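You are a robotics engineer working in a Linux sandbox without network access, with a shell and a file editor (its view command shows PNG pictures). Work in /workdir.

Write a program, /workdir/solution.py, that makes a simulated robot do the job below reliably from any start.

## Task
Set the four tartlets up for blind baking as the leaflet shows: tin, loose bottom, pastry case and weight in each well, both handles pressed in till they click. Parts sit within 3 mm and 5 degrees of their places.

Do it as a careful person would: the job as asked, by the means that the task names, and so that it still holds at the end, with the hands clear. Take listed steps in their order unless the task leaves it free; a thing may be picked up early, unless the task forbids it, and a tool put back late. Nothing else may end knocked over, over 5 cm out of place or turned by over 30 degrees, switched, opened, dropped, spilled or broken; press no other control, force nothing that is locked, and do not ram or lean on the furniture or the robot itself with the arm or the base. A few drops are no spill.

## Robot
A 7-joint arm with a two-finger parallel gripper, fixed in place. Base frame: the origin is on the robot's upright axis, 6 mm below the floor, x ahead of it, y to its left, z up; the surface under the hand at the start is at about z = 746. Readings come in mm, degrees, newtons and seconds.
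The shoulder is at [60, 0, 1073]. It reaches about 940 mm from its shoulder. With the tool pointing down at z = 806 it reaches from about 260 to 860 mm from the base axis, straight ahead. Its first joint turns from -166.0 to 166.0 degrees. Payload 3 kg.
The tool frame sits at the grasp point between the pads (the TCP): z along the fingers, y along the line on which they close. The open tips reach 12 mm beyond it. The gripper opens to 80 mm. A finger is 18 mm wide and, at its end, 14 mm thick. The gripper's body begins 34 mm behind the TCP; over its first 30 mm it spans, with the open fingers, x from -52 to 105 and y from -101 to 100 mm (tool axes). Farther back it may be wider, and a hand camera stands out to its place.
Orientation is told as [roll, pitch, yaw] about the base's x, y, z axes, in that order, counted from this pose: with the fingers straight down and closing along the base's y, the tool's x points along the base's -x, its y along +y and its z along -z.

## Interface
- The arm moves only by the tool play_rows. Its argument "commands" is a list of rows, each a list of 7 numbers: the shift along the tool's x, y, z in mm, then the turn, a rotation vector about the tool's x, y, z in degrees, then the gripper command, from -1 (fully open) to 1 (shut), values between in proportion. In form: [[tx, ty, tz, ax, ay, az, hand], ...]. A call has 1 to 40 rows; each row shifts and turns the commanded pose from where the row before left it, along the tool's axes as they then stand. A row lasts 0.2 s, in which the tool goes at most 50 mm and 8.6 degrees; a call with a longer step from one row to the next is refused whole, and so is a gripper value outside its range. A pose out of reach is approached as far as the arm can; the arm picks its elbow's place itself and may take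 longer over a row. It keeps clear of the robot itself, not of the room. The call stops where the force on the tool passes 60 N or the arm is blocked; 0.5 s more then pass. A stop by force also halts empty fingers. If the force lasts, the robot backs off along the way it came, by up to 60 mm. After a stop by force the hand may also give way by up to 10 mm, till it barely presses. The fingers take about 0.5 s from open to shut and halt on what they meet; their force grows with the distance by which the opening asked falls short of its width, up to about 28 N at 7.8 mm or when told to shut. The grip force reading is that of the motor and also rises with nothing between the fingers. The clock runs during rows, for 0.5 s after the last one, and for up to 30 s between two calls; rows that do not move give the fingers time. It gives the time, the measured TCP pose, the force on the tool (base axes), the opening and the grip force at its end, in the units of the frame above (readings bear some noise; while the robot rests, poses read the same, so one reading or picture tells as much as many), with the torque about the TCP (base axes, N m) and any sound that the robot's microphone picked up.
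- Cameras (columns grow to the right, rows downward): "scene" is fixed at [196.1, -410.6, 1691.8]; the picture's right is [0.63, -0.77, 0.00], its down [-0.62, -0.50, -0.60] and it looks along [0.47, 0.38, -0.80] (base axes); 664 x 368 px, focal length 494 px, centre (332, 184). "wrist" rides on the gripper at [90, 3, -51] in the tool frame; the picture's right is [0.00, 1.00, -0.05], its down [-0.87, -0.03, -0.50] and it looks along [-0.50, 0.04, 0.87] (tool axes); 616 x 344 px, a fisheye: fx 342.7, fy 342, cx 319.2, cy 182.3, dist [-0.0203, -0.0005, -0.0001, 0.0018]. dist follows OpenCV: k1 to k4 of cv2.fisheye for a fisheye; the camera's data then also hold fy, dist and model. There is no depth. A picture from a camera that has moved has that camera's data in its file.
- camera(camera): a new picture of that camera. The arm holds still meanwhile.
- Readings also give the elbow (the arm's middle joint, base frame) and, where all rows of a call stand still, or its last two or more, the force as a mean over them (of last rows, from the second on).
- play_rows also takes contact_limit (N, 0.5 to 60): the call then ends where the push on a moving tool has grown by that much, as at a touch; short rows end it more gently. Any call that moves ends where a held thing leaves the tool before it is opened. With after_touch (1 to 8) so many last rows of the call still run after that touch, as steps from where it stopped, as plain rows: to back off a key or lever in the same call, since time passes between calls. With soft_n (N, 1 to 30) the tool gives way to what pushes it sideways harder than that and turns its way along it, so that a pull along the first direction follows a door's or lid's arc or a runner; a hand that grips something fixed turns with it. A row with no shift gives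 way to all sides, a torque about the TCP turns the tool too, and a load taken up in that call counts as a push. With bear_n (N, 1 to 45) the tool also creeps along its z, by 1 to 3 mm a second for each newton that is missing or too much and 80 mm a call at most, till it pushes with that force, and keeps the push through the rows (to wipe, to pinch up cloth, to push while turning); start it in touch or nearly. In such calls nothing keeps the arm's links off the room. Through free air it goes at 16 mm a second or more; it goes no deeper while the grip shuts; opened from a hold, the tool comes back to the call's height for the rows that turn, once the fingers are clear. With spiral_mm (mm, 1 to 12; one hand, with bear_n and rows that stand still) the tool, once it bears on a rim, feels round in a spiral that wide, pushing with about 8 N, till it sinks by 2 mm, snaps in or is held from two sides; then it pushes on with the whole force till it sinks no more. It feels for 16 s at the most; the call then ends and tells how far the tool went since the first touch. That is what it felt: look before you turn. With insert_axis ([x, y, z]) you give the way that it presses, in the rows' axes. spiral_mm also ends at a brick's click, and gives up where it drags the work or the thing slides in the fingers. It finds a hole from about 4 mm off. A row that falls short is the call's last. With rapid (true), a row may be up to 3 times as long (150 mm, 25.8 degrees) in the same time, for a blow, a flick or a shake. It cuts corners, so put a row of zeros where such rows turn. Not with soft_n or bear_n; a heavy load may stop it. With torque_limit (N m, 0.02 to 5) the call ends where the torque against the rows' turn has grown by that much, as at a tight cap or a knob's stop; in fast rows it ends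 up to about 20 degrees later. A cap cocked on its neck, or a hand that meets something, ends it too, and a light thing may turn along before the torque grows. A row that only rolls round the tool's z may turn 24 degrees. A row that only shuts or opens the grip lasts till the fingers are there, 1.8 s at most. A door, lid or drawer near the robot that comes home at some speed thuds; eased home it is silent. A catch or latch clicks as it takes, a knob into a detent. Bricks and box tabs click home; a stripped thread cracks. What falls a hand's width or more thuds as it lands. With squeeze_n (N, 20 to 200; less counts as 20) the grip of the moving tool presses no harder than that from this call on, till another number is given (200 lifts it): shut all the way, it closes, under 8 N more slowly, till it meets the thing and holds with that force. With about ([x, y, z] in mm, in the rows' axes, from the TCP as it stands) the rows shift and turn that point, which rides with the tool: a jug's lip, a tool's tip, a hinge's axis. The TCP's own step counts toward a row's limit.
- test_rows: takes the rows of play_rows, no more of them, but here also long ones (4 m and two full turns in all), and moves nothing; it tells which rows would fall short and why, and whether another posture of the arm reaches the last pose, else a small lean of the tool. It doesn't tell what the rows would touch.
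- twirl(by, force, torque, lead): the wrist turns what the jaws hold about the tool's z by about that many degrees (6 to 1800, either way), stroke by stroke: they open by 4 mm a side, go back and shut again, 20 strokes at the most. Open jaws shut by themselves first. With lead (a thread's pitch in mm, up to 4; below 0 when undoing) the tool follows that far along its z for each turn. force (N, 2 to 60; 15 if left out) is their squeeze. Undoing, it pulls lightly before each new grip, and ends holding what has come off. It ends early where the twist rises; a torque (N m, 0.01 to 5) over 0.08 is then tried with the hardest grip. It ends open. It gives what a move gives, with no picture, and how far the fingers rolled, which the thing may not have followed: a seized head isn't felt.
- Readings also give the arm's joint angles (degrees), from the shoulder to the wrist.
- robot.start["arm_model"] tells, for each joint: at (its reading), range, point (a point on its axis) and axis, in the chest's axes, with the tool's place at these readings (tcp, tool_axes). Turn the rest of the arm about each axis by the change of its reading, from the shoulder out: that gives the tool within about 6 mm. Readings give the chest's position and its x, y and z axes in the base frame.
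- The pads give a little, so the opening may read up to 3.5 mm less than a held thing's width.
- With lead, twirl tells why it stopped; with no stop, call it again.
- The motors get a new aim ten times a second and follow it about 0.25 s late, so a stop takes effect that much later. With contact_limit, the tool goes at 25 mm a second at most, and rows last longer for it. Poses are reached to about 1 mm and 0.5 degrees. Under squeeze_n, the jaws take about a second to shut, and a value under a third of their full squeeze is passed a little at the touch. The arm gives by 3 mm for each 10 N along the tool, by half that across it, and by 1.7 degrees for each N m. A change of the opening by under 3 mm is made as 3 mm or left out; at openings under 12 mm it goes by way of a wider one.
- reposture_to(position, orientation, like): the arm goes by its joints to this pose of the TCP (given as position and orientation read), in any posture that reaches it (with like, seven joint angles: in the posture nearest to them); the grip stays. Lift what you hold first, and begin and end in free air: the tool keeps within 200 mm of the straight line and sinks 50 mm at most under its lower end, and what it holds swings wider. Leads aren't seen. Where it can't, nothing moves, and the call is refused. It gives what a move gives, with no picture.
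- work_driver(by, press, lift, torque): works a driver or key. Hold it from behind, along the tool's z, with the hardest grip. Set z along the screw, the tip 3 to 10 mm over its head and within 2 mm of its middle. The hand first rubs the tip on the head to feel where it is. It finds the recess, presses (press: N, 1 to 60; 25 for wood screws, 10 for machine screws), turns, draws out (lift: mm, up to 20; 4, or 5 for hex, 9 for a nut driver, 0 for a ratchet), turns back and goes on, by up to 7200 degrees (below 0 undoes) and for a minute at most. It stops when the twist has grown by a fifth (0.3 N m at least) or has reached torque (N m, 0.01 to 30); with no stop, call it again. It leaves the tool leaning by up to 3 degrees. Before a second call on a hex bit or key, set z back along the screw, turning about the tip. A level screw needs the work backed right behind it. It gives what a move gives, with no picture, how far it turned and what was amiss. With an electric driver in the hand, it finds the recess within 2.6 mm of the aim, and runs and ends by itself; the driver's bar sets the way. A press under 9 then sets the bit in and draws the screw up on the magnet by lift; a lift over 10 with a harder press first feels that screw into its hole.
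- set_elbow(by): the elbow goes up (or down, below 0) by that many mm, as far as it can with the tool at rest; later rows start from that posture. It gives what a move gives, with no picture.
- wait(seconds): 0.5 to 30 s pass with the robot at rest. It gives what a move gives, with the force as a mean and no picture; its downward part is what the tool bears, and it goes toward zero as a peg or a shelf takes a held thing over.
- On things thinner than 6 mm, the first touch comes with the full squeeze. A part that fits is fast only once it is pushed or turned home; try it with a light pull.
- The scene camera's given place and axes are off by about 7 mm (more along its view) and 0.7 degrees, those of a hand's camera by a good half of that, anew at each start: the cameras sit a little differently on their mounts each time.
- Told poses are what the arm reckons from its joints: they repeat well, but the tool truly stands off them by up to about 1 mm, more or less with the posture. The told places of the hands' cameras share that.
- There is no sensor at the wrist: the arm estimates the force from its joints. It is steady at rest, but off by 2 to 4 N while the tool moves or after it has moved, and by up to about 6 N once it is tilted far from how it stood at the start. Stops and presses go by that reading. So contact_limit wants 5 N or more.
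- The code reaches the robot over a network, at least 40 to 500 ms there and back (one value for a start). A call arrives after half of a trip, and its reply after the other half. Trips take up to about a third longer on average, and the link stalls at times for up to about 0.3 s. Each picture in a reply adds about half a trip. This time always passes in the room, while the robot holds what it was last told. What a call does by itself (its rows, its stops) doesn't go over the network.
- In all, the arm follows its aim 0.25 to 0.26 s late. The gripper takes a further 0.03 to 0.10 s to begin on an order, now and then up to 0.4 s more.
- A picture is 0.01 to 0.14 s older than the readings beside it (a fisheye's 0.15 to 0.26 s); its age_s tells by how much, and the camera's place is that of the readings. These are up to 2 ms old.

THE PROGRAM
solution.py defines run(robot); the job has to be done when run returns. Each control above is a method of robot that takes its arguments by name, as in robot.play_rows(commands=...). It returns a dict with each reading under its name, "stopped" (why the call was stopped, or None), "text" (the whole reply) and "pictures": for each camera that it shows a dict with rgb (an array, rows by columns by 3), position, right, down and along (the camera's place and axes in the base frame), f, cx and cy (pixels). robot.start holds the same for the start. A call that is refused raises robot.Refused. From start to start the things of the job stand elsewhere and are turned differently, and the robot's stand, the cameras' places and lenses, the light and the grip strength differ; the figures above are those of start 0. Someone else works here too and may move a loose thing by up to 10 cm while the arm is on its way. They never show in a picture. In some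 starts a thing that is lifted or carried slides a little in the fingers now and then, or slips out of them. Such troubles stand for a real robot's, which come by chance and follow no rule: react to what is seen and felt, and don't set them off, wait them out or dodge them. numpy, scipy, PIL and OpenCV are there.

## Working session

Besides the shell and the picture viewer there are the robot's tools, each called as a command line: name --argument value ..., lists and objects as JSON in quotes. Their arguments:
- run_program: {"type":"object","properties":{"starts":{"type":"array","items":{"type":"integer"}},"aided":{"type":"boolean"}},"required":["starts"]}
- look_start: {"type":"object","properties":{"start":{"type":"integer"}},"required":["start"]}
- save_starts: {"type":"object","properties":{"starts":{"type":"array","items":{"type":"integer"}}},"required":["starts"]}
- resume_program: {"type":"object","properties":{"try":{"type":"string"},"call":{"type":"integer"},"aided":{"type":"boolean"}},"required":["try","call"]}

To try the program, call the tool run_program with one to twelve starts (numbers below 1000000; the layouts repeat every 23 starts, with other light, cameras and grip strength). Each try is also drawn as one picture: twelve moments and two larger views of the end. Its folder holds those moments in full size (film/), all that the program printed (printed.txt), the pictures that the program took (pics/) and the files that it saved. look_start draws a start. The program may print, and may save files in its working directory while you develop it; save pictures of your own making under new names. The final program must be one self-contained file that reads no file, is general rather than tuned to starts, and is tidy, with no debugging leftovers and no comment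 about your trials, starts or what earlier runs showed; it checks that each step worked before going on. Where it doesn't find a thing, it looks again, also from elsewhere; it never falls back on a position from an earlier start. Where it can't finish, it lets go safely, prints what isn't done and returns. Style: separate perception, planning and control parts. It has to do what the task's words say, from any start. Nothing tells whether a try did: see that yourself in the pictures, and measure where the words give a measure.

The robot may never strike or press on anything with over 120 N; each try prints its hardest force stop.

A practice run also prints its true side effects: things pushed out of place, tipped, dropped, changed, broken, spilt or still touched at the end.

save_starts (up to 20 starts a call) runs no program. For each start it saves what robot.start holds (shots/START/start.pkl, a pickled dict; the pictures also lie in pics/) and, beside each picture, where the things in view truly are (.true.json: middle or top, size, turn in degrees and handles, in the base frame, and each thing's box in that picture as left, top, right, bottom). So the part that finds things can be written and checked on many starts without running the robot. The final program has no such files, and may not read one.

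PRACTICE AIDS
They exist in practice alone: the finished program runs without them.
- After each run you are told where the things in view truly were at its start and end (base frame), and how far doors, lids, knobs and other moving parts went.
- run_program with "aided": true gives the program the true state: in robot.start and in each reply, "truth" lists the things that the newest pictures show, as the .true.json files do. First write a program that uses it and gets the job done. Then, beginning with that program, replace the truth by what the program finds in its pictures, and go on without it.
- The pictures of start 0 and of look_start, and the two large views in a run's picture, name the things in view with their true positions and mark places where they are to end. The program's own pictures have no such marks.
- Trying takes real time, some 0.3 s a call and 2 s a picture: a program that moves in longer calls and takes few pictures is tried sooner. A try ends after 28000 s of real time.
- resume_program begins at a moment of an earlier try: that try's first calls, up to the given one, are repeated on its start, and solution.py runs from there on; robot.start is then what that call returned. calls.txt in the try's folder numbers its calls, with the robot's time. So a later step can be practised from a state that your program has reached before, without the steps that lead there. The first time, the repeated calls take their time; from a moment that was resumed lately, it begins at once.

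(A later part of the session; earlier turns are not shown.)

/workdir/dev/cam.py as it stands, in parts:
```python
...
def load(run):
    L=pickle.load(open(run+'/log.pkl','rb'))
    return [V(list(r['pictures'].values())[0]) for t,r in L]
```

View /workdir/v/b034.png

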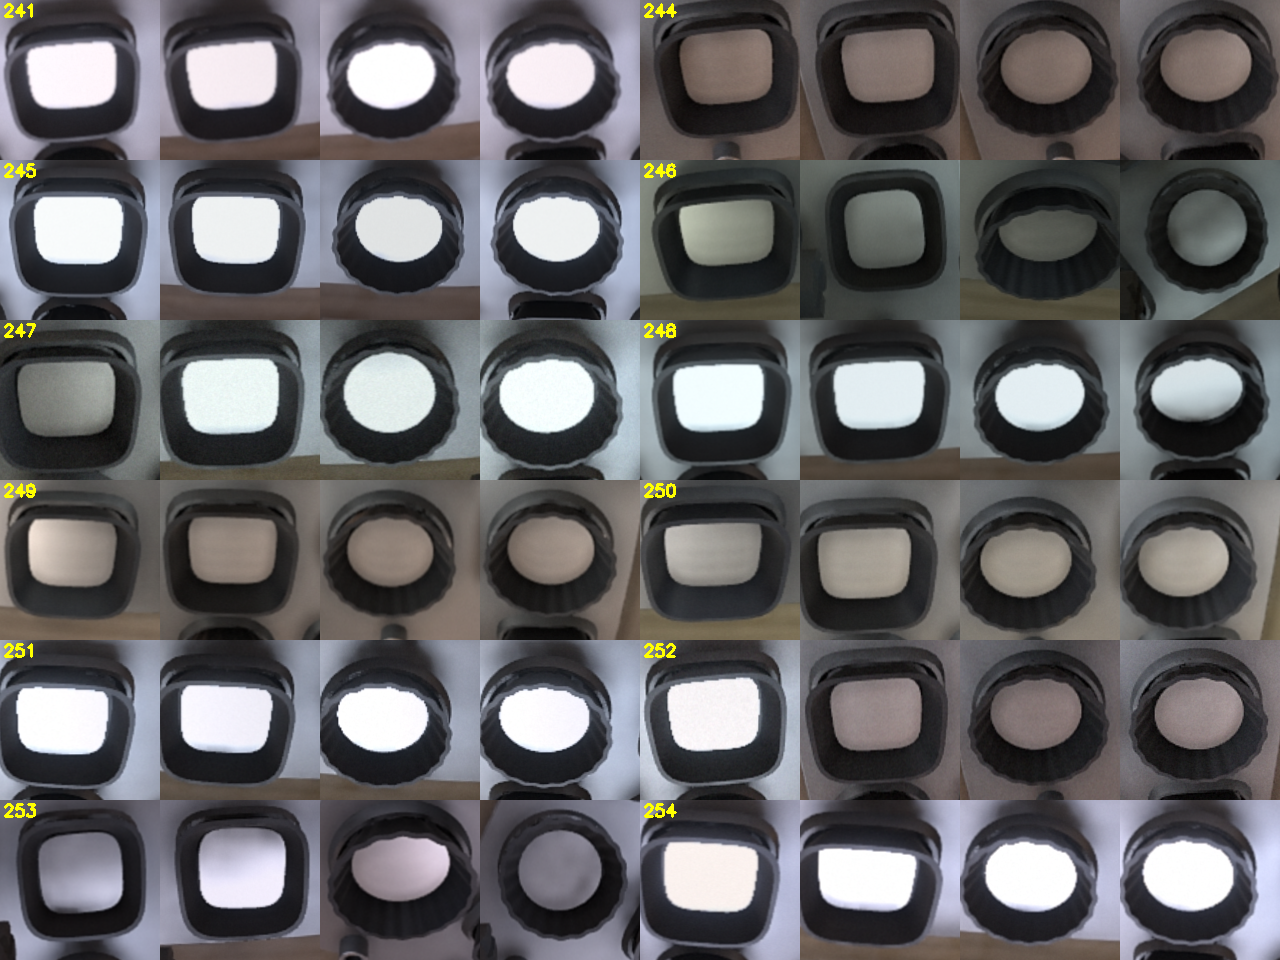

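```bash
cd /workdir; cat > v/c034.py <<'EOF'
import glob,cv2,json,numpy as np
well=np.array([655,-45,771.]); tiles=[]
for f in sorted(glob.glob('runs/034_start248/pics/*_wrist.png')):
    j=json.load(open(f[:-4]+'.json')); q=np.array([j['right'],j['down'],j['along']])@(well-j['position'])
    r=np.hypot(*q[:2]); uv=np.array([j['cx'],j['cy']])+j['f']*np.arctan2(r,q[2])*q[:2]/r; d=np.linalg.norm(q)
    n=int(f.split('/')[-1][:3])
    if 40<uv[0]<576 and 30<uv[1]<314 and d<230 and n>250:
        w=int(160*150/d); t=cv2.resize(cv2.getRectSubPix(cv2.imread(f),(w,w),tuple(map(float,uv))),(160,160)); cv2.putText(t,str(n),(3,16),0,.55,(0,255,255),2); tiles.append(t)
tiles=tiles[:24]
while len(tiles)%8: tiles.append(0*tiles[0])
cv2.imwrite('v/c034.png',np.vstack([np.hstack(tiles[i:i+8]) for i in range(0,len(tiles),8)]))
EOF
python3 v/c034.py; cmp solution.py runs/034_start254/solution.py && echo "solution.py is the file that was tried"; grep -n -i "start [0-9]\|trial\|debug\|earlier run" solution.py
```

```text
solution.py is the file that was tried
```

View /workdir/v/c034.png

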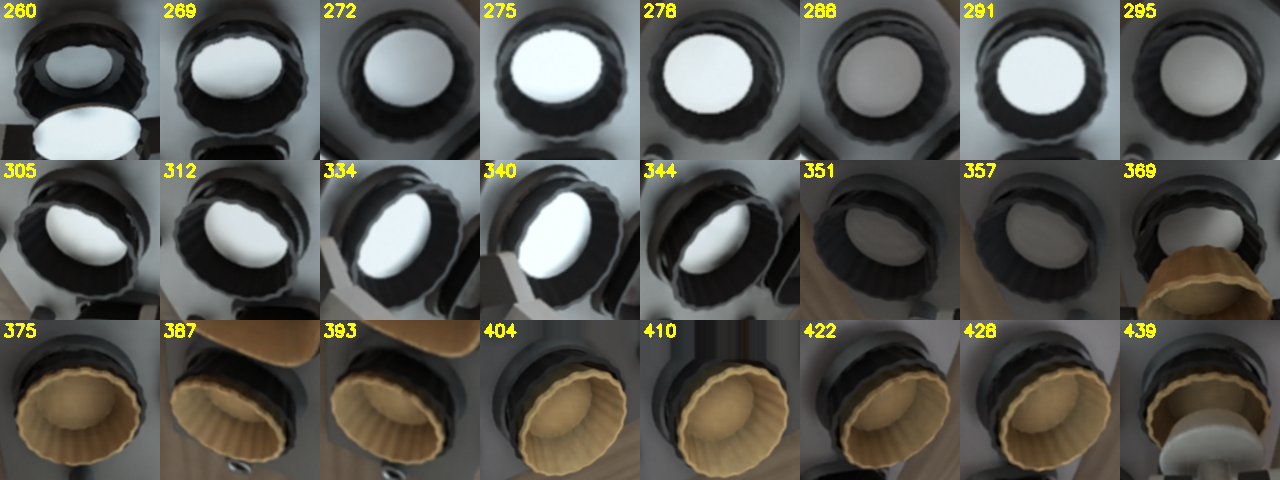

